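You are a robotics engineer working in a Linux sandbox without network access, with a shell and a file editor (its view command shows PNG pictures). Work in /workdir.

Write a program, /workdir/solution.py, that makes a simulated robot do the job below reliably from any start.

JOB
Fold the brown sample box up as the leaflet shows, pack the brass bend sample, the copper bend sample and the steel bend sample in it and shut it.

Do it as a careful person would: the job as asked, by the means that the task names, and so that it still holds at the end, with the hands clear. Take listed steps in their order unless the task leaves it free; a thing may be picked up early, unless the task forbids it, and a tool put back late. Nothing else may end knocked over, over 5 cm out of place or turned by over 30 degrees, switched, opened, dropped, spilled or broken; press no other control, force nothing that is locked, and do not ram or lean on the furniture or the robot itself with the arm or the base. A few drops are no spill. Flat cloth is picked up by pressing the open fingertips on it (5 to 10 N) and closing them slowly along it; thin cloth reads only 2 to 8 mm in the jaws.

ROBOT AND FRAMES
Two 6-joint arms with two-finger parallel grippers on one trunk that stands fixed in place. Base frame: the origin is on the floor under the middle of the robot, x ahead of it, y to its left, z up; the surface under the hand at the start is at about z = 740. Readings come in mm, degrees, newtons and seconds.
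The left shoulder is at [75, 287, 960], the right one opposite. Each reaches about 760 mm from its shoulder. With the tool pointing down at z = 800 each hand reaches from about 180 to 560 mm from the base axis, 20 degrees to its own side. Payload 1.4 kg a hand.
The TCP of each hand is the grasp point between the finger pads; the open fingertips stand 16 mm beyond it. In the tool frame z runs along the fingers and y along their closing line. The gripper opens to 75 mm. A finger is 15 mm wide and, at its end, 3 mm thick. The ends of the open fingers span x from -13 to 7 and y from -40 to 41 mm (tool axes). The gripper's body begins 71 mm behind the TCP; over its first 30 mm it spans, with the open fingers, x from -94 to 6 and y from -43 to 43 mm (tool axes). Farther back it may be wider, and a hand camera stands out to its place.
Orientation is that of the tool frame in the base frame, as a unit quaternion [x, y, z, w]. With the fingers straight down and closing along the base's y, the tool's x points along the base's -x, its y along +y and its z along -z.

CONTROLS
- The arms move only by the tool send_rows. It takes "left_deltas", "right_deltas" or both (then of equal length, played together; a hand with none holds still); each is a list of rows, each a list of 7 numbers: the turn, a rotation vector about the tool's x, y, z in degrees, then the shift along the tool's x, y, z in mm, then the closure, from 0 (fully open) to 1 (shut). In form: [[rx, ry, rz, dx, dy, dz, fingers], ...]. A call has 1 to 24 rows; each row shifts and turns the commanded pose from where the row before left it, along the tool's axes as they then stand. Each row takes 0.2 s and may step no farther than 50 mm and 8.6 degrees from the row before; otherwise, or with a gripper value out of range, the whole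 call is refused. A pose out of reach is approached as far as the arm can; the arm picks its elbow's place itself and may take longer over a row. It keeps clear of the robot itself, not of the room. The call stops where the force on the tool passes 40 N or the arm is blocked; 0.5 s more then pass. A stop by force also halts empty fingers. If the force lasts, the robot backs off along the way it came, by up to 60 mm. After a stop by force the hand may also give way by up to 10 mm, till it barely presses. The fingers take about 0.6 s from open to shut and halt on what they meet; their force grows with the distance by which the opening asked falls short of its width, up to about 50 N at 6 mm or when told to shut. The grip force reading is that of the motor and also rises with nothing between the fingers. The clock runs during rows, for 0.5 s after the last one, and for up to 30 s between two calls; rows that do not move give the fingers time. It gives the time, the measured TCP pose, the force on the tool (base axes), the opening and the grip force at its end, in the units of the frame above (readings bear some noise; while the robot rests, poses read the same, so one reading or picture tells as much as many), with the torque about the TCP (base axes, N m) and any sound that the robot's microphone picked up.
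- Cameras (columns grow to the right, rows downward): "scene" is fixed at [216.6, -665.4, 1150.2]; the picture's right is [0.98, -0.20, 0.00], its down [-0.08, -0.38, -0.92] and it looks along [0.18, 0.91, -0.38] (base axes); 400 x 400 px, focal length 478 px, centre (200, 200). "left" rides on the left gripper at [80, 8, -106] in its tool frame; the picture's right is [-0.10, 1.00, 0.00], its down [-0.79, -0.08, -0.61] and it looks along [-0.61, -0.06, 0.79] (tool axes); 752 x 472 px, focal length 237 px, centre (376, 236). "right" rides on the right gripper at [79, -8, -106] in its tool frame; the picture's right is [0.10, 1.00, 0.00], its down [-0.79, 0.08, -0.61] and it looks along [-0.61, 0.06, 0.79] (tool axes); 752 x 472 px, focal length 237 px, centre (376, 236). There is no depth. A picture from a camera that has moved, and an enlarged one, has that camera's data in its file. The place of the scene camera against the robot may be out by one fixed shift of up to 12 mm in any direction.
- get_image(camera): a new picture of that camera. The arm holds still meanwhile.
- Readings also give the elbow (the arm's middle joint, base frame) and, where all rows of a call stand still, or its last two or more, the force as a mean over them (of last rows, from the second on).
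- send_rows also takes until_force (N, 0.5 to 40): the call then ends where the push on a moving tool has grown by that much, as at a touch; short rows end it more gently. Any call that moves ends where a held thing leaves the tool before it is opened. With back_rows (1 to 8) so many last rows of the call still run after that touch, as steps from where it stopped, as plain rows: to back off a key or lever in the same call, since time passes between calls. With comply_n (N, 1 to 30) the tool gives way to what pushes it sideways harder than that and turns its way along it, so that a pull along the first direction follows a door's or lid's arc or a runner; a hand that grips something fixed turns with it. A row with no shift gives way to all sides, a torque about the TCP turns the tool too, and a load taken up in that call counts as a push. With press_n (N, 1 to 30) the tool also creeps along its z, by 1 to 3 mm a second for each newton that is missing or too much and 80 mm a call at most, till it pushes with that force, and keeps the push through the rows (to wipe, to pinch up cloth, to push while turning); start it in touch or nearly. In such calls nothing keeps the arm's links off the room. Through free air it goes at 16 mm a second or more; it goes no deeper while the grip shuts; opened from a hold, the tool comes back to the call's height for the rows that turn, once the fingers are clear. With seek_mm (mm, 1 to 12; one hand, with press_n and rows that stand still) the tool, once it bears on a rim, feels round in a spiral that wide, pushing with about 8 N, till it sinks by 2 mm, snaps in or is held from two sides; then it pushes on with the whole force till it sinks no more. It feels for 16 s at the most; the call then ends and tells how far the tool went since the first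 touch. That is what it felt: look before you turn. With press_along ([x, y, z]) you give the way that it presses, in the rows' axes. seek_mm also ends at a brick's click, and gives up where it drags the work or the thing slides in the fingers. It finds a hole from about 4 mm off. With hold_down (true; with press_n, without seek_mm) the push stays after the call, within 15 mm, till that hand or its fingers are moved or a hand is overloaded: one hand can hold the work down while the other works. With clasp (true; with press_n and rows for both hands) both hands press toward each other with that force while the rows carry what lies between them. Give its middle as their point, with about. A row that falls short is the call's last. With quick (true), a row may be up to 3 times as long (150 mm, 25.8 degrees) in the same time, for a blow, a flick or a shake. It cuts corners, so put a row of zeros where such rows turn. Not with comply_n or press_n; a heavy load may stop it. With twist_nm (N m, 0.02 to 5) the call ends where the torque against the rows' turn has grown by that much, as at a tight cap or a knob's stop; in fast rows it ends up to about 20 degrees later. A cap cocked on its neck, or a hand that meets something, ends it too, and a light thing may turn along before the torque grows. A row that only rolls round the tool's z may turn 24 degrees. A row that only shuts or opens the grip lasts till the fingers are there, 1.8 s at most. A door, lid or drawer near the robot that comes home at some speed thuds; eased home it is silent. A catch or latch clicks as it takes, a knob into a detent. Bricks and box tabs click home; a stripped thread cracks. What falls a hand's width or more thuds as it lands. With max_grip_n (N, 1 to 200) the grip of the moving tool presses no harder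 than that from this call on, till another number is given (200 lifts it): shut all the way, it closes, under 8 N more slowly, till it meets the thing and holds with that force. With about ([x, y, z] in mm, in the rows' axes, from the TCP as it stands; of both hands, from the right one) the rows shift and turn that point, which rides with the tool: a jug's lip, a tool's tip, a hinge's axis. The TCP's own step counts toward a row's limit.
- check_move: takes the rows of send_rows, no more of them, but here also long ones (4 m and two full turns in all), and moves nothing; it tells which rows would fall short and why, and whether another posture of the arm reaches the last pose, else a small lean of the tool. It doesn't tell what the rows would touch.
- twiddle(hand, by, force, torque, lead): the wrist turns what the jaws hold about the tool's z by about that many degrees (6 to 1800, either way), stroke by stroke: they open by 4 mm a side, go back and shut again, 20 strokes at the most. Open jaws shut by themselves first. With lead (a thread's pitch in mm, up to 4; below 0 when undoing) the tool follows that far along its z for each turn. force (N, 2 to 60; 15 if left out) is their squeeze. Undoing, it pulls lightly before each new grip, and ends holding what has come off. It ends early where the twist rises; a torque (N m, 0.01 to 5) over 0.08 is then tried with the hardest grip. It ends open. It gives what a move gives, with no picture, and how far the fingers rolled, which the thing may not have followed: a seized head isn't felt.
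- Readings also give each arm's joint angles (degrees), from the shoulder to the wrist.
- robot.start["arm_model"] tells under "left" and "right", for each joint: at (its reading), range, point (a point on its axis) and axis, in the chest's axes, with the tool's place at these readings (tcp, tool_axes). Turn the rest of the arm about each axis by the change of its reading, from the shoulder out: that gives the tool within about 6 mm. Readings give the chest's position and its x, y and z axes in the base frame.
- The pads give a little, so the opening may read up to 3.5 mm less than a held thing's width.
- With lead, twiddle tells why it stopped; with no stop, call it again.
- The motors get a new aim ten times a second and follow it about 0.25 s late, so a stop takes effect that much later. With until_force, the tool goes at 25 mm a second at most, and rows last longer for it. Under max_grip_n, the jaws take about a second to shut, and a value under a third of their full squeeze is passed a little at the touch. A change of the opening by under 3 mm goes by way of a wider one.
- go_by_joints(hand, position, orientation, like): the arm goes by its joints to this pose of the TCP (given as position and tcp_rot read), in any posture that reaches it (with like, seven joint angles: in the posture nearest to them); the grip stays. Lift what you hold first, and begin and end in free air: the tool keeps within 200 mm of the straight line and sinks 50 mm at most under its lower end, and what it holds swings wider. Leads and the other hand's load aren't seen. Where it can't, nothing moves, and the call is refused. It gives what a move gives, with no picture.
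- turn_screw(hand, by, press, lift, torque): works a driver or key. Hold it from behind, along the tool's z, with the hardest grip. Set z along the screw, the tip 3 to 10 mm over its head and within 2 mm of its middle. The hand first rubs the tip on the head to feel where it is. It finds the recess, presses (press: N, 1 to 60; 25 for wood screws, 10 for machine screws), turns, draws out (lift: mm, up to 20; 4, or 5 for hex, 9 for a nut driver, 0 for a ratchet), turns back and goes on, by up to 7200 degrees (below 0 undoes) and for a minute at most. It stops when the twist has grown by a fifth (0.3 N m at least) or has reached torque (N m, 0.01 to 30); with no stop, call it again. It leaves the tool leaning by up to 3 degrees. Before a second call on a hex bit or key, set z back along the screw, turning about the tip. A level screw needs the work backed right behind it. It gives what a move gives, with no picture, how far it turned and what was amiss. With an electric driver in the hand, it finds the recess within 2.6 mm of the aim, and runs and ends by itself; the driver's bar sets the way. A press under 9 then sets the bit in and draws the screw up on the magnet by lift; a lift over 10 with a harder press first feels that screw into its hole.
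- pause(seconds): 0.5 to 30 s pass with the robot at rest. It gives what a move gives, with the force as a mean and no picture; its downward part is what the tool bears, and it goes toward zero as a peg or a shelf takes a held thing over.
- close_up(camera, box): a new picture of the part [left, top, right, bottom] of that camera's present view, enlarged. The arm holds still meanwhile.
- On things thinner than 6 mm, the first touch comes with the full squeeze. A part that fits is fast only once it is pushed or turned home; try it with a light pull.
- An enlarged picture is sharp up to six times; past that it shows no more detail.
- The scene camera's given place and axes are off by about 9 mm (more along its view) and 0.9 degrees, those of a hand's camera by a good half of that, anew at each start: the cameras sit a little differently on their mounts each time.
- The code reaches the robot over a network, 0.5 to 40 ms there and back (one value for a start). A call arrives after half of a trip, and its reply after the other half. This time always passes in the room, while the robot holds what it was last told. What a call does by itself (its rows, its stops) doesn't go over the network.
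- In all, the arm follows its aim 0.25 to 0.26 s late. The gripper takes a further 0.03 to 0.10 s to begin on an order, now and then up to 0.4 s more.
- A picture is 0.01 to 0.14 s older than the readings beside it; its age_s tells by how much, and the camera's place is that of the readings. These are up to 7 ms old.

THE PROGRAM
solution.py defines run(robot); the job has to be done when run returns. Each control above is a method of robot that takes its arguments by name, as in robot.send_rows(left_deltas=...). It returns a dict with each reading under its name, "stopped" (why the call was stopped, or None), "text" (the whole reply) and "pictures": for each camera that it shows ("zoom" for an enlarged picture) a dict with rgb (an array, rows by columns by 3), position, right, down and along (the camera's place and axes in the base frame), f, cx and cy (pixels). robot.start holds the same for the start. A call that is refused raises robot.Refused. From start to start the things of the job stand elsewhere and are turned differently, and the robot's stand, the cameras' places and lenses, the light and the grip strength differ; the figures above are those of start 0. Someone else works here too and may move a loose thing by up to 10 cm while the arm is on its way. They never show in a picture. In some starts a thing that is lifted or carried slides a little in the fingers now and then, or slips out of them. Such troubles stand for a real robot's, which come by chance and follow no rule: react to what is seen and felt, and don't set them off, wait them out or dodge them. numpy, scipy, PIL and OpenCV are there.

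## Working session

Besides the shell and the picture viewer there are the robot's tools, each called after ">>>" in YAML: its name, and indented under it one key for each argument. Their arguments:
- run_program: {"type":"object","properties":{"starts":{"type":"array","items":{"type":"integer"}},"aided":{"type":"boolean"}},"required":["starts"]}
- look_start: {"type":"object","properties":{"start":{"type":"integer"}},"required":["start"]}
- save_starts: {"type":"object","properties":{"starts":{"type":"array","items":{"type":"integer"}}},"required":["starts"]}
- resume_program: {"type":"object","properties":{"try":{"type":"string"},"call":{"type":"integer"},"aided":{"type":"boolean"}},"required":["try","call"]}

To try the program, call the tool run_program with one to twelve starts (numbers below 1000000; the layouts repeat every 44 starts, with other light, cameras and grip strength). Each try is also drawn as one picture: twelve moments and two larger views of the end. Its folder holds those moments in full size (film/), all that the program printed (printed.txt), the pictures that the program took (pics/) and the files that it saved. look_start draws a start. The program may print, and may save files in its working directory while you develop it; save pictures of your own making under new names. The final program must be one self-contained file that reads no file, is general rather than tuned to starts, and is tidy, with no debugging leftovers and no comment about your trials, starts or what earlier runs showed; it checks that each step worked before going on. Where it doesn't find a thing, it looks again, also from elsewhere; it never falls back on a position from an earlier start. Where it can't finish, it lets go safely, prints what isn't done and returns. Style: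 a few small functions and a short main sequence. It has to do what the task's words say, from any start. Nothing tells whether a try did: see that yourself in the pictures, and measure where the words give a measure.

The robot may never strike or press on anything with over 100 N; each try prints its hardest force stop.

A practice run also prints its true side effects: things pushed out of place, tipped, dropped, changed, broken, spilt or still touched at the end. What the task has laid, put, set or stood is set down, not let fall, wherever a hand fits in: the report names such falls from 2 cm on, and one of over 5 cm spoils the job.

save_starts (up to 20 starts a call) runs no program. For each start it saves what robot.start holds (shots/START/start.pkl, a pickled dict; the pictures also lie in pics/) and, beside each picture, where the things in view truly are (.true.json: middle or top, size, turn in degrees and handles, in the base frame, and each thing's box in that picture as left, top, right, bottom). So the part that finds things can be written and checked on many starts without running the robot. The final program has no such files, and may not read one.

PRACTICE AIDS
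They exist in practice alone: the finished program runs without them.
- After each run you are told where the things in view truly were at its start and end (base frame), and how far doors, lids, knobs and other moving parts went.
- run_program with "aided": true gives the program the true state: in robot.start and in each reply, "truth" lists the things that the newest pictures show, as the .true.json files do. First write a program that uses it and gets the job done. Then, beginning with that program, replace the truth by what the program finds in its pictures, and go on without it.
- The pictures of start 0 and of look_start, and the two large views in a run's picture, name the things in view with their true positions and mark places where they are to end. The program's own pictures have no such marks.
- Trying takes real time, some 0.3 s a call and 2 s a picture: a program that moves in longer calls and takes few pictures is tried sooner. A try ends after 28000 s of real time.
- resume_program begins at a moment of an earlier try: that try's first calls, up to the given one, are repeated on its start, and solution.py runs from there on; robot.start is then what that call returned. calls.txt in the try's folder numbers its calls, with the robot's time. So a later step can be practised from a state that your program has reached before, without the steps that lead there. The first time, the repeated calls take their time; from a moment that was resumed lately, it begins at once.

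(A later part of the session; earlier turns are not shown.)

```bash
cd /workdir && cat src/g_fold.py
```

```text
# ---------------------------------------------------------------- folding

# flap: its width, and the tool's yaw for bending it
FLAPS = {'near side': (51.4, -90), 'far side': (51.4, -90), 'near wing': (43.4, -90), 'far wing': (43.4, -90),
         'tuck': (41.6, 0), 'inner wall': (48.5, 0)}


def flap(name):
    """A flap's width, the tool's yaw, a point of the crease, the way out, and which finger is the inner one."""
    width, yaw = FLAPS[name]
    _, hinge, outward, _ = PANELS[name]
    return width, yaw, vec(*hinge, 0), vec(*outward, 0), -np.sign(np.dot(outward, (-sin(yaw), cos(yaw))))


def look_at_flap(rig, arm, name, limits):
    """Measures a flap's fold from where its edge shows against the table: from outside, and from inside once it is steep."""
    _, yaw, hinge, outward, _ = flap(name)
    arm.point, arm.opening = TIP, 75
    rig.loosen(8, 3)
    for away in (48 - 20 * outward[0], -45):
        view = hinge + away * outward + 20 * vec(cos(yaw), sin(yaw), 0) + (0, 0, 85)
        look(rig, arm, arm.leaned(rig.tool(view, yaw)), {name: limits})
        if rig.angle(name) < 62:
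            return
        limits = 50, rig.angle(name), 100


def curl(rig, arm, name, most):
    """Bends a flap further with one hand.

    The inner fingertip stands on the card inside the crease, the outer finger closes on the flap's edge,
    and the hand rolls about the inner tip. The crease keeps about half of the bend.
    """
    width, yaw, hinge, outward, inner = flap(name)
    start = max(rig.angle(name), 0)
    edge = width * cos(start) + 1.5 * sin(start)
    inset = min((71.5 if start < 10 else 68) - edge, 54)

    def step(roll, gap, squeeze=0):
        point = vec(0, inner * (gap / 2 + 2.5), 16)
        return rig.tool(hinge - outward * inset + (0, 0, CARD), yaw, inner * roll, 0, point), dict(point=point, opening=min(gap - squeeze, 75))

    level, steepest = -2.3 if start < 6 else -1.0, 32 if name in ('inner wall', 'far wing') else 26
    goal, changes = step(level, 75)
    vars(arm).update(changes)
    rig.fly(arm, raised(goal, 75))
    rig.land(arm, goal, (0, 0, -22))
    rig.press(arm, outward * (2.5 * outward[0] - 1.5) + (0, 0, -22), rows=2, hold=0)
    note('pinch', rig, arm, name, 'land')
    touch = inset + edge - 2.5
    rig.play({arm: [step(level, gap, 6) for gap in np.linspace(75, touch, 4)[1:]]}, max_grip_n=13)
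    note('pinch', rig, arm, name, 'shut')
    way = []
    for roll in np.linspace(level, steepest, 7)[1:]:
        rise = min(width * sin(start) + inset * sin(roll), width)
        way.append((roll, math.sqrt(width ** 2 - rise ** 2) + inset * cos(roll) - 1))
    rig.play({arm: [step(*place, 7) for place in way]}, max_grip_n=12)
    note('pinch', rig, arm, name, '')
    if most > 90 and steepest + math.degrees(math.asin(rise / width)) > 68:
        rig.play({arm: [step(steepest, gap, 4) for gap in np.linspace(arm.gap, inset * cos(steepest), 9)[1:]]}, 1, max_grip_n=13)
        note('pinch', rig, arm, name, '')
    way = [(steepest, arm.gap)]
    if start > 42 and most > 120:
        radius = inset * sin(steepest) + 1.5
        for angle in np.linspace(90 + steepest, most, 9)[1:]:
            across, up = inset + radius * cos(angle) + 1.5 * sin(angle), radius * sin(angle) - 1.5 * cos(angle) - 1.5
            way.append((math.degrees(math.atan2(up, across)), math.hypot(across, up) - 2.5))
        for part in (way[1:5], way[5:]):
            rig.play({arm: [step(*place, 2) for place in part]}, 1, max_grip_n=17)
            note('pinch', rig, arm, name, '')
    back = way[::-2] + [(steepest, gap) for gap in np.linspace(way[0][1], 75, 4)[1:]]
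    rig.play({arm: [step(*place, -6) for place in back]})
    rig.lift(arm, 65)
    look_at_flap(rig, arm, name, (0, start + 10, 100 if most > 90 else 40))
    note('pinch', rig, arm, name, 'end')


def bend(rig, name, enough, most, bounds):
    """Curls a flap with the left hand until it stays bent far enough."""
    width, _, hinge, outward, _ = flap(name)
    for passes in range(8):
        if arrange(rig, bounds, hinge + (width + 9) * outward) or passes == 0:
            park(rig, rig.right)
            look_at_flap(rig, rig.left, name, (0, rig.angle(name), 100))
        if rig.angle(name) >= enough:
            return
        curl(rig, rig.left, name, most)
    raise Trouble(f'the {name} does not stay bent')


def sweep(rig, name):
    """Folds a side that has its first bend far over with the flat of one finger, while the other hand holds the base down."""
    arm, holder = rig.left, rig.right
    width, yaw, hinge, outward, inner = flap(name)

    def step(angle, share=1.0, away=0.0):
        if angle < 90:
            out = width * cos(angle) + 1.5 * sin(angle)
            up = max(1, 1.5 + width * sin(angle) - np.interp(angle, [12, 40, 90], [11, 16, 11]))
            force = -outward * np.interp(angle, [40, 70, 90], [8.5, 6, 5.6]) + (0, 0, np.interp(angle, [12, 25, 35], [0, 1.2, 0]))
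        else:
            out, up = (width - 10.4) * cos(angle) + 1.5 * sin(angle), 1.5 + (width - 10.4) * sin(angle) - 1.5 * cos(angle)
            force = 5.6 * (-outward * sin(angle) + (0, 0, cos(angle)))
        goal = rig.tool(hinge + outward * (out + away) + (0, 27, up), yaw, -3 * inner, -15, (0, -inner * 37.5, 16))
        return goal, dict(push=rig.box[:3, :3] @ force * share)

    def brace(rows, force):
        return rig.ramp(holder, [holder.goal] * rows, force * outward + (0, 0, -16))

    park(rig, arm)
    holder.opening, holder.point = 0, TIP
    goal = rig.tool((-5, -51, CARD), 0, -30, -5)
    rig.fly(holder, raised(goal, 85), max_grip_n=20)
    rig.land(holder, goal, (0, 0, -16))
    arm.opening, arm.point = 75, vec(0, -inner * 37.5, 16)
    rig.loosen(3, 2)
    look(rig, arm, raised(step(rig.angle(name), away=12)[0], 70))
    start = rig.angle(name)
    rig.go(arm, raised(step(start, away=10)[0], 12), mm=15, hold=1)
    rig.go(arm, step(start, away=10)[0], mm=4, hold=1)
    rig.settle(arm, 1.5)
    rig.play({arm: [step(start, share, 10 * max(1 - 2 * share, 0)) for share in np.linspace(0, 1, 7)[1:]], holder: brace(6, 5.5 + 1.5 * outward[0])})
    rig.play({arm: [step(angle) for angle in np.linspace(start, 65, 11)[1:]]}, 1)
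    rep(rig, arm, 'half')
    rig.loosen(10, 4)
    look(rig, arm, ranges={name: (0, 65, 95)})
    reached = rig.angle(name)
    if reached > 40:
        rig.play({arm: [step(angle) for angle in np.linspace(reached, 145, 15)[1:]], holder: brace(14, 3.5 + 1.5 * outward[0])}, 1)
        reached = 145
    rep(rig, arm, 'over')
    back = [step(reached - angle, max(0, 1 - angle / 45), 0.08 * angle) for angle in np.linspace(0, 0.6 * reached, 11)[1:]]
    rig.play({arm: back, holder: brace(10, 0)})
    rig.expect(name, reached / 2, 8)
    rig.lift(arm, 55)
    rig.back_out(holder, 60)
    park(rig, holder)
    look_at_flap(rig, arm, name, (0, reached / 2, 90))


def raise_sides(rig):
    """Folds both sides up; first, while a hand fits there, it gives the front edge the slight bend that lets a finger under it."""
    bend(rig, 'inner wall', 10, 0, FOR_SIDES)
    for name in ('far side', 'near side'):
        for enough in (10, 15, 18, 20):
            if rig.angle(name) < 64:
                bend(rig, name, enough, 0, FOR_SIDES)
                sweep(rig, name)
        if rig.angle(name) < 64:
            raise Trouble(f'the {name} does not stay up')


def fold_ear(rig, arm, name, most):
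    """Leads an ear round its upright crease with the shut fingertips, which touch it near its free end only."""
    k, (_, (u, v), _, _) = NAMES.index(name), PANELS[name]
    arm.opening, arm.point = 0, TIP

    def step(angle, force):
        angles = rig.state[ANGLES]
        angles[k] = angle
        T = folded(angles)[k]
        goal = rig.tool(at(T, (np.sign(u) * 109, v + np.sign(v) * 47, -6)), *((-90, 0, -35) if v > 0 else (85 - rig.state[PLACE[2]], 0, -40)))
        return goal, dict(push=rig.box[:3, :3] @ T[:3, 2] * force)

    start = min(rig.angle(name), 40) - 25
    goal = step(start, 0)[0]
    rig.fly(arm, raised(goal, 55), max_grip_n=20)
    rig.go(arm, goal, mm=12)
    rig.play({arm: [step(angle, 2) for angle in np.linspace(start, most, 21)[1:]]}, 1)
    rep(rig, arm, 'ear')
    rig.play({arm: [step(angle, 0) for angle in np.linspace(most, 45, 9)[1:]]})
    rig.lift(arm, 55)
    rig.expect(name, 0.5 * most, 5)


def fold_front_ears(rig):
    """Folds each front ear in with the right hand while the left one keeps its side from giving way."""
    arrange(rig, FOR_FRONT)
    clear_way(rig, rig.state[None, PLACE])
    for side in ('far side', 'near side'):
        ear = side.replace('side', 'front ear')
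        for _ in range(4):
            park(rig, rig.right)
            look_at_flap(rig, rig.left, side, (40, 70, 95))
            look(rig, rig.left, ranges={ear: (0, 0, 100)})
            rep(rig, rig.left, 'sees ear %.0f' % rig.angle(ear))
            if rig.angle(ear) > 55:
                break
            straddle(rig, rig.left, side)
            stand(rig, side, 82)
            look_at_front(rig, {side: (70, 82, 92)})
            rep(rig, rig.left, 'sees side %.0f' % rig.angle(side))
            fold_ear(rig, rig.right, ear, 155)
            regrip(rig, rig.left, 74)
            rig.expect(side, 73, 5)
            park(rig, rig.right)
            rig.lift(rig.left, 75)
        else:
            raise Trouble(f'the {ear} does not stay in')


def on_arc(centre, radius, angle, force, dip=0):
    """Where a fingertip stands behind a panel that swings up toward the lid, and how it pushes."""
    way = vec(0, sin(angle), cos(angle))
    return vec(0, centre[0] - radius * cos(angle), centre[1] + radius * sin(angle)) - 1.5 * way, force * vec(0, sin(angle + dip), cos(angle + dip))


def scoop_front(rig, arm):
    """Slips a fingertip under the slightly raised front edge and bends the front wall half up."""
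    arm.opening, arm.point = 75, vec(0, -37.5, 16)

    def step(place, force, roll=-55):
        return rig.tool(place, 0, roll, 0, arm.point), dict(push=rig.box[:3, :3] @ force)

    goal = step((0, -205, 2), np.zeros(3))[0]
    rig.fly(arm, raised(goal, 70))
    height = 3.2 + rig.feel(arm, goal)
    rep(rig, arm, 'felt')
    rig.go(arm, step((0, -203, height), np.zeros(3))[0], mm=3, hold=2)
    rig.settle(arm, 0.7, 3)
    rep(rig, arm, 'front')
    rig.play({arm: [step((0, v, height), np.zeros(3), -55) for v in np.linspace(-203, -184, 6)[1:]]}, 1)
    rep(rig, arm, 'under')
    for part in np.split(np.linspace(0, 72, 13)[1:], 2):
        rig.play({arm: [step(*on_arc((-84.2, height + 1.5), 99 - angle / 8, angle, min(2.5, angle / 5)), -55 + angle / 4) for angle in part]})
        rep(rig, arm, 'up')
    rig.play({arm: [step(*on_arc((-84.2, 3), 90 + max(0, 50 - angle), angle, 0), -55 + angle / 4) for angle in np.linspace(72, 15, 8)[1:]]})
    rig.lift(arm, 70)


def straddle(rig, arm, name):
    """Holds the base down with the inner fingertip while the outer finger waits outside a side."""
    _, yaw, _, outward, inner = flap(name)
    arm.opening, arm.point = 74, vec(6, inner * 38.2, 16)
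    goal = rig.tool(47 * outward + (0, 62, CARD), yaw, 2 * inner, -30, arm.point)
    rig.fly(arm, raised(goal, 75), hold=1)
    rig.land(arm, goal, (0, 0, -15))


def regrip(rig, arm, opening, hold=0, **options):
    """Changes the opening while the inner fingertip stays where it is."""
    path = []
    for gap in np.linspace(arm.opening, opening, 8)[1:]:
        point = vec(6, np.sign(arm.point[1]) * (gap / 2 + 1.2), 16)
        path.append((pose(arm.goal[:3, :3], at(arm.goal, arm.point - point)), dict(point=point, opening=gap)))
    rig.play({arm: path}, hold, **options)


def stand(rig, side, angle=89):
    """Draws a straddled side up to an angle."""
    regrip(rig, rig.left, 26 + 2.2 * (89 - angle), 3, max_grip_n=10)
    rig.expect(side, angle, 2)
    rep(rig, rig.left, 'stood')


def front_step(rig, place, force, roll, gap):
    """The inner fingertip at a place over the front of the tray; the outer one stands a gap before and below it."""
    point = vec(0, gap / 2 + 1.2, 16)
    return rig.tool(place - vec(25, 0, 0), 0, roll, -20, point), dict(point=point, opening=gap, push=rig.box[:3, :3] @ force)


WALL_FOOT, WALL_TOP, INNER_TOP = (-84.2, 1.5), (-84.2, 52.4), (-77.3, 52.4)


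def raise_front(rig, arm):
    """Pushes the front wall up against the ears."""
    start = max(rig.angle('front wall') - 4, 4)
    goal, changes = front_step(rig, *on_arc(WALL_FOOT, 122, start, 0), -43, 0)
    vars(arm).update(changes)
    rig.fly(arm, raised(goal, 60), max_grip_n=30)
    rig.go(arm, goal, mm=12)
    under = [front_step(rig, *on_arc(WALL_FOOT, radius, start, 0), -43, 0) for radius in (110, 98, 87, 78, 78)]
    up = [front_step(rig, *on_arc(WALL_FOOT, 77, start + (88 - start) * t, min(3, 12 * t), 35), -43, min(54, 100 * t))
          for t in np.linspace(0, 1, 13)[1:]]
    rig.play({arm: under + up})
    rep(rig, arm, 'up')


def level_front(rig, arm):
    """Leads the inner wall over the ears. The finger stays near the wall's top, so that the first crease takes the bend."""
    for part in np.split(np.linspace(0, 1, 13)[1:], 3):
        rig.play({arm: [front_step(rig, *on_arc(WALL_TOP, 26, 100 + 70 * t, min(9, 3 + 20 * t), 15), -43, 54) for t in part]})
        rep(rig, arm, 'over')


def tip_front(rig, arm):
    """Presses the wall top flat and the inner wall half down. If that rests on an ear, eases off and presses farther out."""
    def step(radius, angle, force, t):
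        return front_step(rig, on_arc(WALL_TOP, radius, angle, 0)[0], vec(0, *force), -43 + 10 * t, 54 - 6 * t)

    shares = np.linspace(0, 1, 9)[1:]
    for radius in (26, 32, 38, 42):
        rig.play({arm: [step(radius, 170 + 35 * t, (1.5, -min(13, 8 + 12 * t)), t) for t in shares]}, 1)
        rep(rig, arm, 'flat')
        if rig.where(arm)[2] < 38:
            return True
        rig.play({arm: [step(radius + 6 * t, 190 - 30 * t, (1.5 + 3.5 * t, -max(2, 13 - 18 * t)), 1 - t) for t in shares]}, 2)
        rep(rig, arm, 'eased')
    return False


def lock_front(rig, arm):
    """Pinches the inner wall against the front wall until its tabs snap into their slots."""
    path, clicks = [], rig.clicks
    for t in np.linspace(0, 1, 13)[1:]:
        place, force = on_arc(INNER_TOP, 21 + 5 * t, 207 + 63 * t, 11)
        _, across, up = place - (0, -86, 27) + max(0, 1 - 4 * t) * vec(0, 13, 11)
        path.append(front_step(rig, place, force * (0, 0, 1), -math.degrees(math.atan2(up, across)), math.hypot(across, up) - 1.2))
    rig.play({arm: path}, max_grip_n=30)
    rep(rig, arm, 'down')
    set_opening(rig, arm, 0, max_grip_n=200)
    rep(rig, arm, 'shut')
    for twist in (1500, 2100, 2800, 2800, 2800):
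        if arm.gap > 12:
            rock(rig, arm, -8, -1400)
        if 5 < arm.gap < 12:
            rock(rig, arm, 10, twist)
        if rig.clicks > clicks + 1:
            break
    return rig.clicks > clicks


def rock(rig, arm, roll, twist):
    """Rolls the squeezing hand about the top of the wall, which draws the inner wall down (or up) along it, and back."""
    rest, axis, pivot = arm.goal, -rig.box[:3, 0], at(rig.box, (0, -82, 52))

    def step(share):
        R = rotv(axis * math.radians(roll * share))
        push = vec(0, 0, -14 * min(1, 2 * share) * (roll > 0))
        return pose(R, pivot - R @ pivot) @ rest, dict(twist=twist * share * axis, push=push)

    rig.play({arm: [step(share) for share in (0, 0, *np.linspace(0, 1, 7))]}, 1, max_grip_n=200)
    rep(rig, arm, 'rock %d' % twist)
    rig.play({arm: [step(share) for share in (1, *np.linspace(1, 0, 5))]}, max_grip_n=14 if roll > 0 else 200)
    rep(rig, arm, 'back')


def expect_front(rig, wall, top, inner, doubt):
    for name, angle in zip(('front wall', 'wall top', 'inner wall'), (wall, top, inner)):
        rig.expect(name, angle, doubt)


def roll_over(rig):
    """Raises the front wall and rolls the inner wall over the ears, while the left hand stands up the sides."""
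    left, right = rig.left, rig.right
    if rig.angle('front wall') < 17:
        arrange(rig, FOR_FRONT)
    look_at_flap(rig, left, 'near side', (40, 70, 95))
    straddle(rig, left, 'near side')
    for _ in range(4):
        look_at_front(rig, {'front wall': (0, rig.angle('front wall'), 70)})
        if rig.angle('front wall') > 17:
            break
        scoop_front(rig, right)
        rig.expect('front wall', 30, 8)
    else:
        raise Trouble('the front wall does not come up')
    raise_front(rig, right)
    stand(rig, 'near side')
    expect_front(rig, 48, 25, 18, 8)
    level_front(rig, right)
    regrip(rig, left, 74)
    rig.lift(left, 75)
    straddle(rig, left, 'far side')
    stand(rig, 'far side')
    expect_front(rig, 48, 50, 40, 8)
    rig.locked = tip_front(rig, right) and lock_front(rig, right)
    if rig.locked:
        expect_front(rig, 90, 77, 103, 1.5)
        for ear in ('near front ear', 'far front ear'):
            rig.expect(ear, 90, 1.5)
    let_go(rig, right)
    park(rig, right)
    regrip(rig, left, 74)
    rig.lift(left, 75)


def roll_front(rig):
    """Closes the front of the tray, and checks that it holds itself and both sides upright."""
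    if not rig.locked:
        roll_over(rig)
    rig.loosen(8, 4)
    rig.left.opening, rig.left.point = 75, TIP
    walls = 'near side', 'far side', 'front wall'
    look(rig, rig.left, rig.tool((0, 20, 110), -90, 0, 0), {name: (40, 89, 92) for name in walls})
    rep(rig, rig.left, 'rolled %.0f %.0f %.0f' % tuple(map(rig.angle, walls)))
    if rig.angle('front wall') < 75 or not rig.locked:
        rig.locked = False
        expect_front(rig, min(rig.angle('front wall'), 60), 40, 60, 8)
    if not rig.locked or rig.angle('near side') + rig.angle('far side') < 158:
        raise Trouble('the front wall does not hold the sides')
    for name in walls:
        rig.expect(name, 89.5, 1)


def fold_back_ears(rig):
    left = rig.left
    arrange(rig, FOR_PACKING)
    park(rig, left)
    look_at_front(rig)
    grip_front(rig)
    rig.press(rig.right, (0, 0, -6))
    for ear in ('near back ear', 'far back ear'):
        for view in ((0, 175, 110), (0, 175, 110), (-35, 190, 110), (30, 160, 110)):
            left.opening = 75
            rig.loosen(3, 2)
            look(rig, left, rig.tool(view, -90, 0, -15), {ear: (0, rig.angle(ear), 100)})
            if rig.angle(ear) > 70:
                break
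            fold_ear(rig, left, ear, 185)
        else:
            raise Trouble(f'the {ear} does not stay in')
    let_go(rig, rig.right)


def pack_samples(rig):
    arrange(rig, FOR_PACKING)
    park(rig, rig.left)
    for name in SAMPLES:
        look_at_front(rig)
        pack(rig, name)
```

```bash
cd /workdir && cat src/f_move.py && cat dev/mock2.py
```

```text
# ---------------------------------------------------------------- moving things about

def set_opening(rig, arm, opening, **options):
    arm.opening = opening
    rig.play({arm: [arm.goal] * 4}, **options)


def slide(rig, ways, force):
    """Presses shut fingertips on something and draws it over the table; ways gives each hand's poses."""
    for arm, way in ways.items():
        arm.opening, arm.point = 0, TIP
        rig.fly(arm, raised(way[0], 60), max_grip_n=20)
        rig.land(arm, way[0], (0, 0, -force))
    paths = {}
    for arm, way in ways.items():
        steps = np.diff([at(T, TIP) for T in way], axis=0)
        pushes = 0.5 * force * steps / np.maximum(np.linalg.norm(steps, axis=1, keepdims=True), 0.5) - (0, 0, force)
        paths[arm] = [(way[0], dict(push=arm.push + t * (pushes[0] - arm.push))) for t in (0.3, 0.6, 0.8)]
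        paths[arm] += [(T, dict(push=push)) for T, push in zip(way[1:], pushes)]
    rig.play(paths, 2)
    rig.play({arm: rig.ramp(arm, [arm.goal] * 4, np.zeros(3)) + between(arm.goal, raised(arm.goal, 60), 15) for arm in ways})


def passage(rig, target):
    """Places of the box on its way to a target."""
    change = target - rig.state[PLACE]
    return np.linspace(rig.state[PLACE], target, 3 + int((np.linalg.norm(change[:2]) + 3 * abs(change[2])) / 7))


def riding(rig, arm, places, point, yaw):
    """The poses of a hand that stays on a point of the box while that goes through these places."""
    spots = np.array([at(box_frame(place), (*point, CARD)) for place in places])
    if Table.read(rig.table.top, spots).min() < 10 or (arm is rig.right and arm.distance(spots).max() > 590):
        raise Trouble('there is no hold on the blank')
    ends = [arm.leaned(tool_pose(spot + (0, 0, 35), yaw, 0, -15), 0) for spot in spots[[0, -1]]]
    turns = [ends[0]] + between(*ends, math.inf, math.inf, least=len(spots) - 1)
    return [pose(T[:3, :3], spot - T[:3, :3] @ TIP) for T, spot in zip(turns, spots)]


def drag(rig, target):
    """Slides the blank; it takes both hands to turn it, so one alone first brings it within their reach."""
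    change = target - rig.state[PLACE]
    turn = change[2]
    places = passage(rig, target + change * (0.1, 0.1, 0) + (0, 0, 4 * np.sign(turn)))
    ways = None
    if abs(turn) > 3:
        with contextlib.suppress(Trouble):
            ways = {rig.left: riding(rig, rig.left, places, (np.clip(-turn, -45, 45), 190), -70),
                    rig.right: riding(rig, rig.right, places, (0, -40), 90)}
    park(rig, rig.right)
    if ways is None:
        places[:, 2] = places[0, 2]
        ways = {rig.left: riding(rig, rig.left, places, (0, 0), -70)}
    slide(rig, ways, 12)
    rig.state[PLACE] = places[-2]
    park(rig, rig.right)
    rig.loosen(15, 6)
    overlook(rig)


def overlook(rig):
    """Finds the box again from high above."""
    arm = rig.left
    arm.opening, arm.point = 75, TIP
    x, y, _ = at(rig.box, (0, 20, 0))
    top = rim_in(folded(rig.state[ANGLES]), slice(None))[:, 2].max()
    look(rig, arm, arm.leaned(tool_pose((max(x, 290), y, TABLE + max(130, top + 50)), -70)))


def look_at_front(rig, ranges=None):
    rig.right.opening, rig.right.point = 75, TIP
    rig.loosen(3, 2)
    look(rig, rig.right, rig.tool((-30, -140, 100), 0, -10, -10), ranges)


def grip_front(rig):
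    """Holds the tray by its front wall."""
    arm = rig.right
    arm.opening, arm.point = 35, TIP
    goal = rig.tool((-15, -80.7, 27), 0, 0, -20)
    rig.fly(arm, raised(goal, 50))
    rig.go(arm, goal, mm=12, hold=1)
    rig.settle(arm)
    set_opening(rig, arm, 0, max_grip_n=30)
    if not 6 < arm.gap < 16:
        raise Trouble('the front wall is not in the hand')


def let_go(rig, arm):
    rig.press(arm, np.zeros(3), hold=0)
    set_opening(rig, arm, 30)
    rig.lift(arm, 55)


def tow(rig, target):
    """Slides the tray by its front wall."""
    arm = rig.right
    park(rig, rig.left)
    look_at_front(rig)
    grip_front(rig)
    rig.go(arm, box_frame(target) @ inv(rig.box) @ arm.goal, mm=10, degrees=2, hold=1)
    rig.settle(arm, 2)
    rig.state[PLACE] = target
    rig.loosen(6, 4)
    let_go(rig, arm)
    look_at_front(rig)


# the least and the most x, y and turn of the box at which the hands can do a part of the job, and the best
FOR_SIDES = vec(350, 125, -8), vec(412, 200, 12), vec(400, 150, 0)
FOR_FRONT = vec(385, 120, -5), vec(413, 162, 10), vec(400, 150, 0)
FOR_PACKING = vec(365, 0, -8), vec(420, 85, 8), vec(395, 40, 0)
FOR_FLAPS = vec(345, 5, -6), vec(425, 90, 14), vec(395, 40, 0)
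FOR_LID = vec(375, 10, -4), vec(412, 65, 4), vec(395, 40, 0)


def room(rig, places, bounds, finger):
    """By how many mm the box at each place, and a finger beside it, keep within what is allowed."""
    rim = rim_in(folded(rig.state[ANGLES]), np.arange(0, len(RIM), 10))
    points = np.array([[-70, -70, 0], [-70, np.clip(finger[1], 70, 240), 0], [0, -70 if rig.locked else -205, 0], finger, *rim])
    spots = places[:, :1] + 1j * places[:, 1:2] + np.exp(1j * np.radians(places[:, 2:])) * (points[:, 0] + 1j * points[:, 1])
    spots = np.stack([spots.real, spots.imag], -1)
    margins = [Table.read(rig.table.top, spots[:, :3]), Table.read(rig.table.free, spots[:, 3:]) - 4, spots[:, 3:4, 0] - 247,
               (places - bounds[0]) * (1, 1, 2.5), (bounds[1] - places) * (1, 1, 2.5)]
    return np.hstack(margins).min(1)


def best_place(rig, bounds, finger=(0, 0, 0)):
    places = np.stack(np.meshgrid(*map(np.arange, bounds[0], bounds[1] + 1, (4, 10, 2))), -1).reshape(-1, 3)
    margins = room(rig, places, bounds, finger)
    best = (np.minimum(margins, 14) - 0.05 * np.linalg.norm((places - bounds[2]) * (1, 0.5, 3), axis=1)).argmax()
    return places[best], margins[best]


def arrange(rig, bounds, finger=(0, 0, 0)):
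    """Moves the box, if need be, to where there is room to work on it; tells whether it did."""
    for moves in range(6):
        target, margin = best_place(rig, bounds, finger)
        if room(rig, rig.state[None, PLACE], bounds, finger)[0] >= min(4 * rig.mishaps, margin - 6 - moves):
            return moves > 0
        clear_way(rig, passage(rig, target))
        (tow if rig.locked else drag)(rig, target)
    raise Trouble('the box does not go where there is room for it')


def gap_to_box(rig, spots, places):
    """How far spots lie from the box, and from the room a hand needs before it, wherever it is among these places."""
    if rig.locked:
        low, high = vec((-88, -105)), vec((88, 335))
    else:
        low, high = vec((-131, -140), (-77, -195), (-5, -280)), vec((131, 335), (77, 0), (50, 0))
    gaps = []
    for place in places:
        inside = at(inv(box_frame(place)), np.insert(spots[..., :2], 2, TABLE, -1))[..., None, :2]
        gaps.append(np.linalg.norm(np.maximum(np.maximum(low - inside, inside - high), 0), axis=-1).min(-1))
    return np.min(gaps, 0)


def free_spots(rig, name, places):
    """Spots on the table to set a sample aside, the best first."""
    spots = GRID[::2, ::2].reshape(-1, 2)
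    far = rig.right.distance(spots)
    places = [*places[::4], places[-1], places[-1] if rig.locked else best_place(rig, FOR_FRONT)[0]]
    margins = [gap_to_box(rig, spots, places) - 62, 2 * Table.read(rig.table.top, spots) - 90,
               Table.read(rig.table.free, spots) - 55, (520 - far) / 3, (far - 300) / 2, spots[:, 0] - 280]
    margins += [np.linalg.norm(spots - other[:2], axis=1) - 80 for key, other in rig.samples.items() if key != name]
    cost = (np.minimum(margins, 0) ** 2).sum(0) + 0.3 * np.linalg.norm(spots - rig.samples[name][:2], axis=1)
    return spots[np.argsort(cost)[:240:2]]


def grasp_for(arm, sample, pitches):
    """A pose that takes a sample by its two long walls, and its pitch; None where there is none."""
    for pitch in pitches:
        for roll in (0, -10, 10):
            for yaw in sorted(sample[2] + 180 * np.arange(-2, 3), key=lambda yaw: abs(yaw - arm.bearing(sample)))[:2]:
                goal = tool_pose((*sample[:2], TABLE + 3), yaw, roll, pitch)
                if arm.easy(goal) and arm.easy(raised(goal, 45)):
                    return goal, pitch
    return None


def take(rig, name, goal):
    arm = rig.right
    arm.opening, arm.point = min(SAMPLES[name][0] + 24, 72), TIP
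    rig.fly(arm, raised(goal, 62))
    rig.go(arm, raised(goal, 25), hold=2)
    rig.settle(arm, 2)
    height = rig.feel(arm, goal)
    if height < 8:
        rig.go(arm, raised(goal, height + 5), hold=1)
        rig.settle(arm, 1.5)
        set_opening(rig, arm, 0, max_grip_n=30)
    note2(rig, arm, name, height)
    rig.carried = goal
    rig.go(arm, raised(goal, 45), mm=10, hold=1)
    if height >= 8 or arm.gap <= 12:
        rig.carried = None
    return rig.carried is not None


def put(rig, goal, height):
    """Carries what the right hand holds at a height and sets it down; False if it was lost on the way."""
    arm = rig.right
    rig.go(arm, raised(goal, height), mm=22, hold=1)
    rig.settle(arm, 1.5)
    held = arm.gap > 12
    if held:
        rig.go(arm, raised(goal, 14), mm=12, hold=1)
        rig.settle(arm, 1.5)
        rig.go(arm, raised(goal, -3), mm=4, hold=2)
        held = arm.gap > 12
        set_opening(rig, arm, arm.gap + 12)
    rig.carried = None
    rig.go(arm, raised(goal, 75), mm=15)
    return held


def rake(rig, name, spot):
    """Draws a sample toward a spot with the fingertips pressed on it."""
    arm, sample = rig.right, rig.samples[name][:2]
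    way = (spot - sample) / max(1, np.linalg.norm(spot - sample) / 120)
    start = vec(*(sample - 4 * way / np.linalg.norm(way)), TABLE + 12)
    for roll, turn in itertools.product((0, -32), (70, 45, 20, -70)):
        with contextlib.suppress(Trouble):
            first, last = (arm.leaned(tool_pose(place, arm.bearing(start) + turn, roll), 0) for place in (start, start + (*way, 0)))
            break
    else:
        raise Trouble(f'the {name} sample is out of reach')
    slide(rig, {arm: [first] + between(first, last, 7, 3, least=2)}, 5)
    rig.samples[name][:2] += way


def ways_to_set(arm, spots, pitch):
    """Poses that set a sample down on one of these spots so that it can be taken again for packing."""
    for spot in spots:
        for yaw in (arm.bearing(spot), 80):
            goal, again = (tool_pose((*spot, TABLE + 3), yaw, 0, lean) for lean in (pitch, -26))
            if all(arm.easy(T) for T in (goal, raised(goal, 45), again)):
                yield goal


def set_aside(rig, name, places):
    """Takes a sample to a free spot, or draws it toward one if it can't be taken."""
    arm, spots = rig.right, free_spots(rig, name, places)
    grasp = grasp_for(arm, rig.samples[name], (-20, -30, 0, 20))
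    if grasp is None:
        rake(rig, name, spots[0])
    elif take(rig, name, grasp[0]):
        goal = next(ways_to_set(arm, spots, grasp[1]), grasp[0])
        if put(rig, goal, 45):
            rig.samples[name][:2] = at(goal, TIP)[:2]
    elif np.linalg.norm(rig.samples[name] - find_sample(rig, name)) < 15:
        rake(rig, name, spots[0])


def clear_way(rig, places):
    """Sets aside the samples that lie in the way of the box at these places, the nearest first."""
    for name in sorted(rig.samples, key=lambda name: rig.right.distance(rig.samples[name])):
        if name not in rig.packed and gap_to_box(rig, rig.samples[name], places) < 42:
            for _ in range(7):
                if gap_to_box(rig, find_sample(rig, name), places) > 38:
                    break
                set_aside(rig, name, places)
            else:
                raise Trouble(f'the {name} sample stays in the way')


def in_tray(rig, sample):
    return at(inv(rig.box), (*sample[:2], TABLE))[:2]


def pack(rig, name):
    """Lays a sample in its place in the tray."""
    arm, slot = rig.right, vec(*SAMPLES[name][1], CARD + 3)
    for _ in range(8):
        sample = find_sample(rig, name)
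        place = in_tray(rig, sample)
        if (abs(place) < (43, 42)).all():
            rig.packed.add(name)
            return
        grasp = grasp_for(arm, sample, (-20, -28))
        if (abs(place) < 80).all():
            rake(rig, name, at(rig.box, slot * 0.7)[:2])
        elif grasp is None:
            set_aside(rig, name, rig.state[None, PLACE])
        elif take(rig, name, grasp[0]):
            if arm.distance(sample) > 430 and place[0] > -80:
                brink = place * min(1, 140 / abs(place).max())
                rig.go(arm, arm.leaned(rig.tool((*brink, 48), 0, 0, grasp[1])), mm=22)
            rig.lift(arm, 30)
            if put(rig, rig.tool(slot, 0, 0, grasp[1]), 72):
                sample[:2] = at(rig.box, slot)[:2]
        elif np.linalg.norm(sample - find_sample(rig, name)) < 15:
            rake(rig, name, free_spots(rig, name, rig.state[None, PLACE])[0])
    raise Trouble(f'the {name} sample is not packed')
import sys,pickle,json,numpy as np,os
os.chdir('/tmp')
G={}; exec(open('/workdir/solution.py').read(),G); globals().update({k:v for k,v in G.items() if not k.startswith('__')})
print=G['_print']; s=sys.argv[1]; st=pickle.load(open(f'/workdir/shots/{s}/start.pkl','rb'))
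SPH=np.load('/workdir/dev/spheres.npy'); WORST={}
def watch(m):
    import traceback
    fn='>'.join([f.name for f in traceback.extract_stack() if f.name not in('<module>','run','guarded','job','call','send','play','fly','go','slide','feel','_drag','_rake','_find_sample','send_rows','watch','land','press','lift')])
    a=at(m.T['left'],SPH[:,:3]); b=at(m.T['right'],SPH[:,:3]*(1,-1,1))
    vals={'arms':(np.linalg.norm(a[:,None]-b,axis=2)-SPH[:,3][:,None]-SPH[:,3]).min()}
    for h,sg in(('left',1),('right',-1)):
        c=at(m.T[h],(80,8*sg,-106)); t=at(m.T[h],[(0,y*(m.r[h+'_finger_gap']/2+3),16) for y in(1,-1)])
        vals['body '+h]=min(max(c[0]-197,c[2]-872),max(t[:,0].min()-175,t[:,2].min()-855))
        q=np.array(m.r[h+'_joint angles'])[JOINTS]; lim=np.degrees(m.ch[h].limits); g=np.minimum(q-lim[:,0],lim[:,1]-q); g[2]=min(g[2],167-q[2]); vals['J%d '%(g.argmin()+1)+h]=g.min()*3
    for k,v in vals.items():
        if v<20: WORST[fn+' '+k]=min(WORST.get(fn+' '+k,99),round(v/(3 if k[0]=='J' else 1)))
class M:
    Refused=Exception
    def __init__(s): s.start=st; s.r={k:(v if k!='text' else '') for k,v in st.items() if k in('stopped','clock','text') or k.startswith(('left_','right_'))}; s.ch={h:Chain(st['arm_model'][h],vec(0,0,960)) for h in('left','right')}; s.T={h:pose(Rotation.from_quat(st[h+'_tcp_rot']).as_matrix(),st[h+'_position']) for h in s.ch}
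    def check_move(s,**k): return dict(text='ok')
    def send_rows(s,**k):
        for n in range(max(len(v) for a,v in k.items() if 'deltas' in a)):
          watch(s)
          for h in s.ch:
            for row in k.get(h+'_deltas',[])[n:n+1]:
                s.T[h]=s.T[h]@pose(rotv(np.radians(row[:3])),row[3:6]); a=np.array(s.r[h+'_joint angles'],float)
                q,e=s.ch[h].inverse(s.T[h],np.radians(a[JOINTS])); a[JOINTS]=np.degrees(q); s.r[h+'_joint angles']=a
                s.r[h+'_position']=s.T[h][:3,3]; s.r[h+'_tcp_rot']=Rotation.from_matrix(s.T[h][:3,:3]).as_quat(); s.r[h+'_finger_gap']=75*(1-row[6]); s.r[h+'_gripper_force']=5
        s.r['clock']+=.5+.2*max(len(v) for n,v in k.items() if 'deltas' in n); return dict(s.r)
    def pause(s,seconds): return dict(s.r)
def look(rig,arm,goal=None,ranges=None):
    if goal is not None: rig.fly(arm,goal,hold=2)
    for n,(a,m,b) in (ranges or {}).items():
      if 'front ear' in n: pass
      elif isinstance(n,tuple): [rig.expect(k,90,1) for k in n]
      else: rig.expect(n,m if n=="back wall" or m>=64 else m if ' ear' in n or n=='front wall' or m<3 or m==89 else min(m*1.4+5,55 if n=="tuck" else 73 if 'side' in n else 92),1)
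    return 1
_grip=G['grip_front']
def grip_front(rig):
    try: _grip(rig)
    except Trouble as e:
        if 'not in' not in str(e): raise
G['grip_front']=grip_front
G['look']=look
_lock=G['lock_front']
G['lock_front']=lambda rig,arm:(_lock(rig,arm),G['rock'](rig,arm,10,2800),True)[-1]
TR={}
import glob
for f in glob.glob(f'/workdir/shots/{s}/pics/*.true.json'): TR.update({t['name']:t for t in json.load(open(f))['things']})
POS={n:np.r_[TR[n+' bend sample']['centre'][:2],TR[n+' bend sample']['yaw']] for n in SAMPLES}; SEEN={}
def sight(rig,arm,goal):
    arm.opening,arm.point=75,TIP; rig.go(arm,goal,hold=2); P=Picture(st['pictures'][arm.name]); return P,arm.view(rig.state[arm.slots],arm.chain.inverse(axes_pose(np.eye(3),0*TIP) if 0 else pose(Rotation.from_quat(st[arm.name+'_tcp_rot']).as_matrix(),st[arm.name+'_position']),np.radians(np.array(st[arm.name+'_joint angles'])[JOINTS]))[0])
G['sight']=sight
G['spot_sample']=lambda n,S,al: POS[n] if al.mean()>.3 else np.r_[GRID[al].mean(0),0]
G['sample_pose']=lambda n,P,V,g: np.r_[g[:2],POS[n][2]] if np.allclose(g[:2],POS[n][:2],atol=15) else np.r_[g[:2],60]
_take=G['take']
def take(rig,n,g): _take(rig,n,g); m.r['right_finger_gap']=rig.right.gap=30; return True
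_put=G['put']
def put(rig,g,h): _put(rig,g,h); return True
G['take'],G['put']=take,put
def _ti(t,rig,S): t.top=np.minimum(GRID[...,1]+{'10':105,'17':-0+200,'18':250}.get(s,330),GRID[...,0]-{'18':335}.get(s,200)); t.free={'17':495,'11':540}.get(s,650)-GRID[...,0]
Table.__init__=_ti; G['ckpt']=lambda *a:None; G['note2']=lambda *a:None
for n in('fit_fingertips','peek'): G[n]=lambda *a,**k:None
Rig.picture=Rig.settle=lambda *a,**k:None
G['rep']=G['note']=lambda *a,**k:None
_begin=G['begin']
def begin(robot,*a):
    rig=_begin(robot,*a)
    for h in(rig.left,rig.right):
        m.T[h.name]=h.ordered.copy(); q=np.zeros(7); q[JOINTS]=np.degrees(h.q); m.r[h.name+'_joint angles']=q; m.ch[h.name]=h.chain
        m.r[h.name+'_position']=h.reading[:3,3]; m.r[h.name+'_tcp_rot']=Rotation.from_matrix(h.reading[:3,:3]).as_quat(); m.r[h.name+'_finger_gap']=h.gap
    return rig
G['begin']=begin
m=M()
if len(sys.argv)>2: exec(open(sys.argv[2]).read())
else: run(m); print('time',m.r['clock']); [print(k,v) for k,v in WORST.items()]
```

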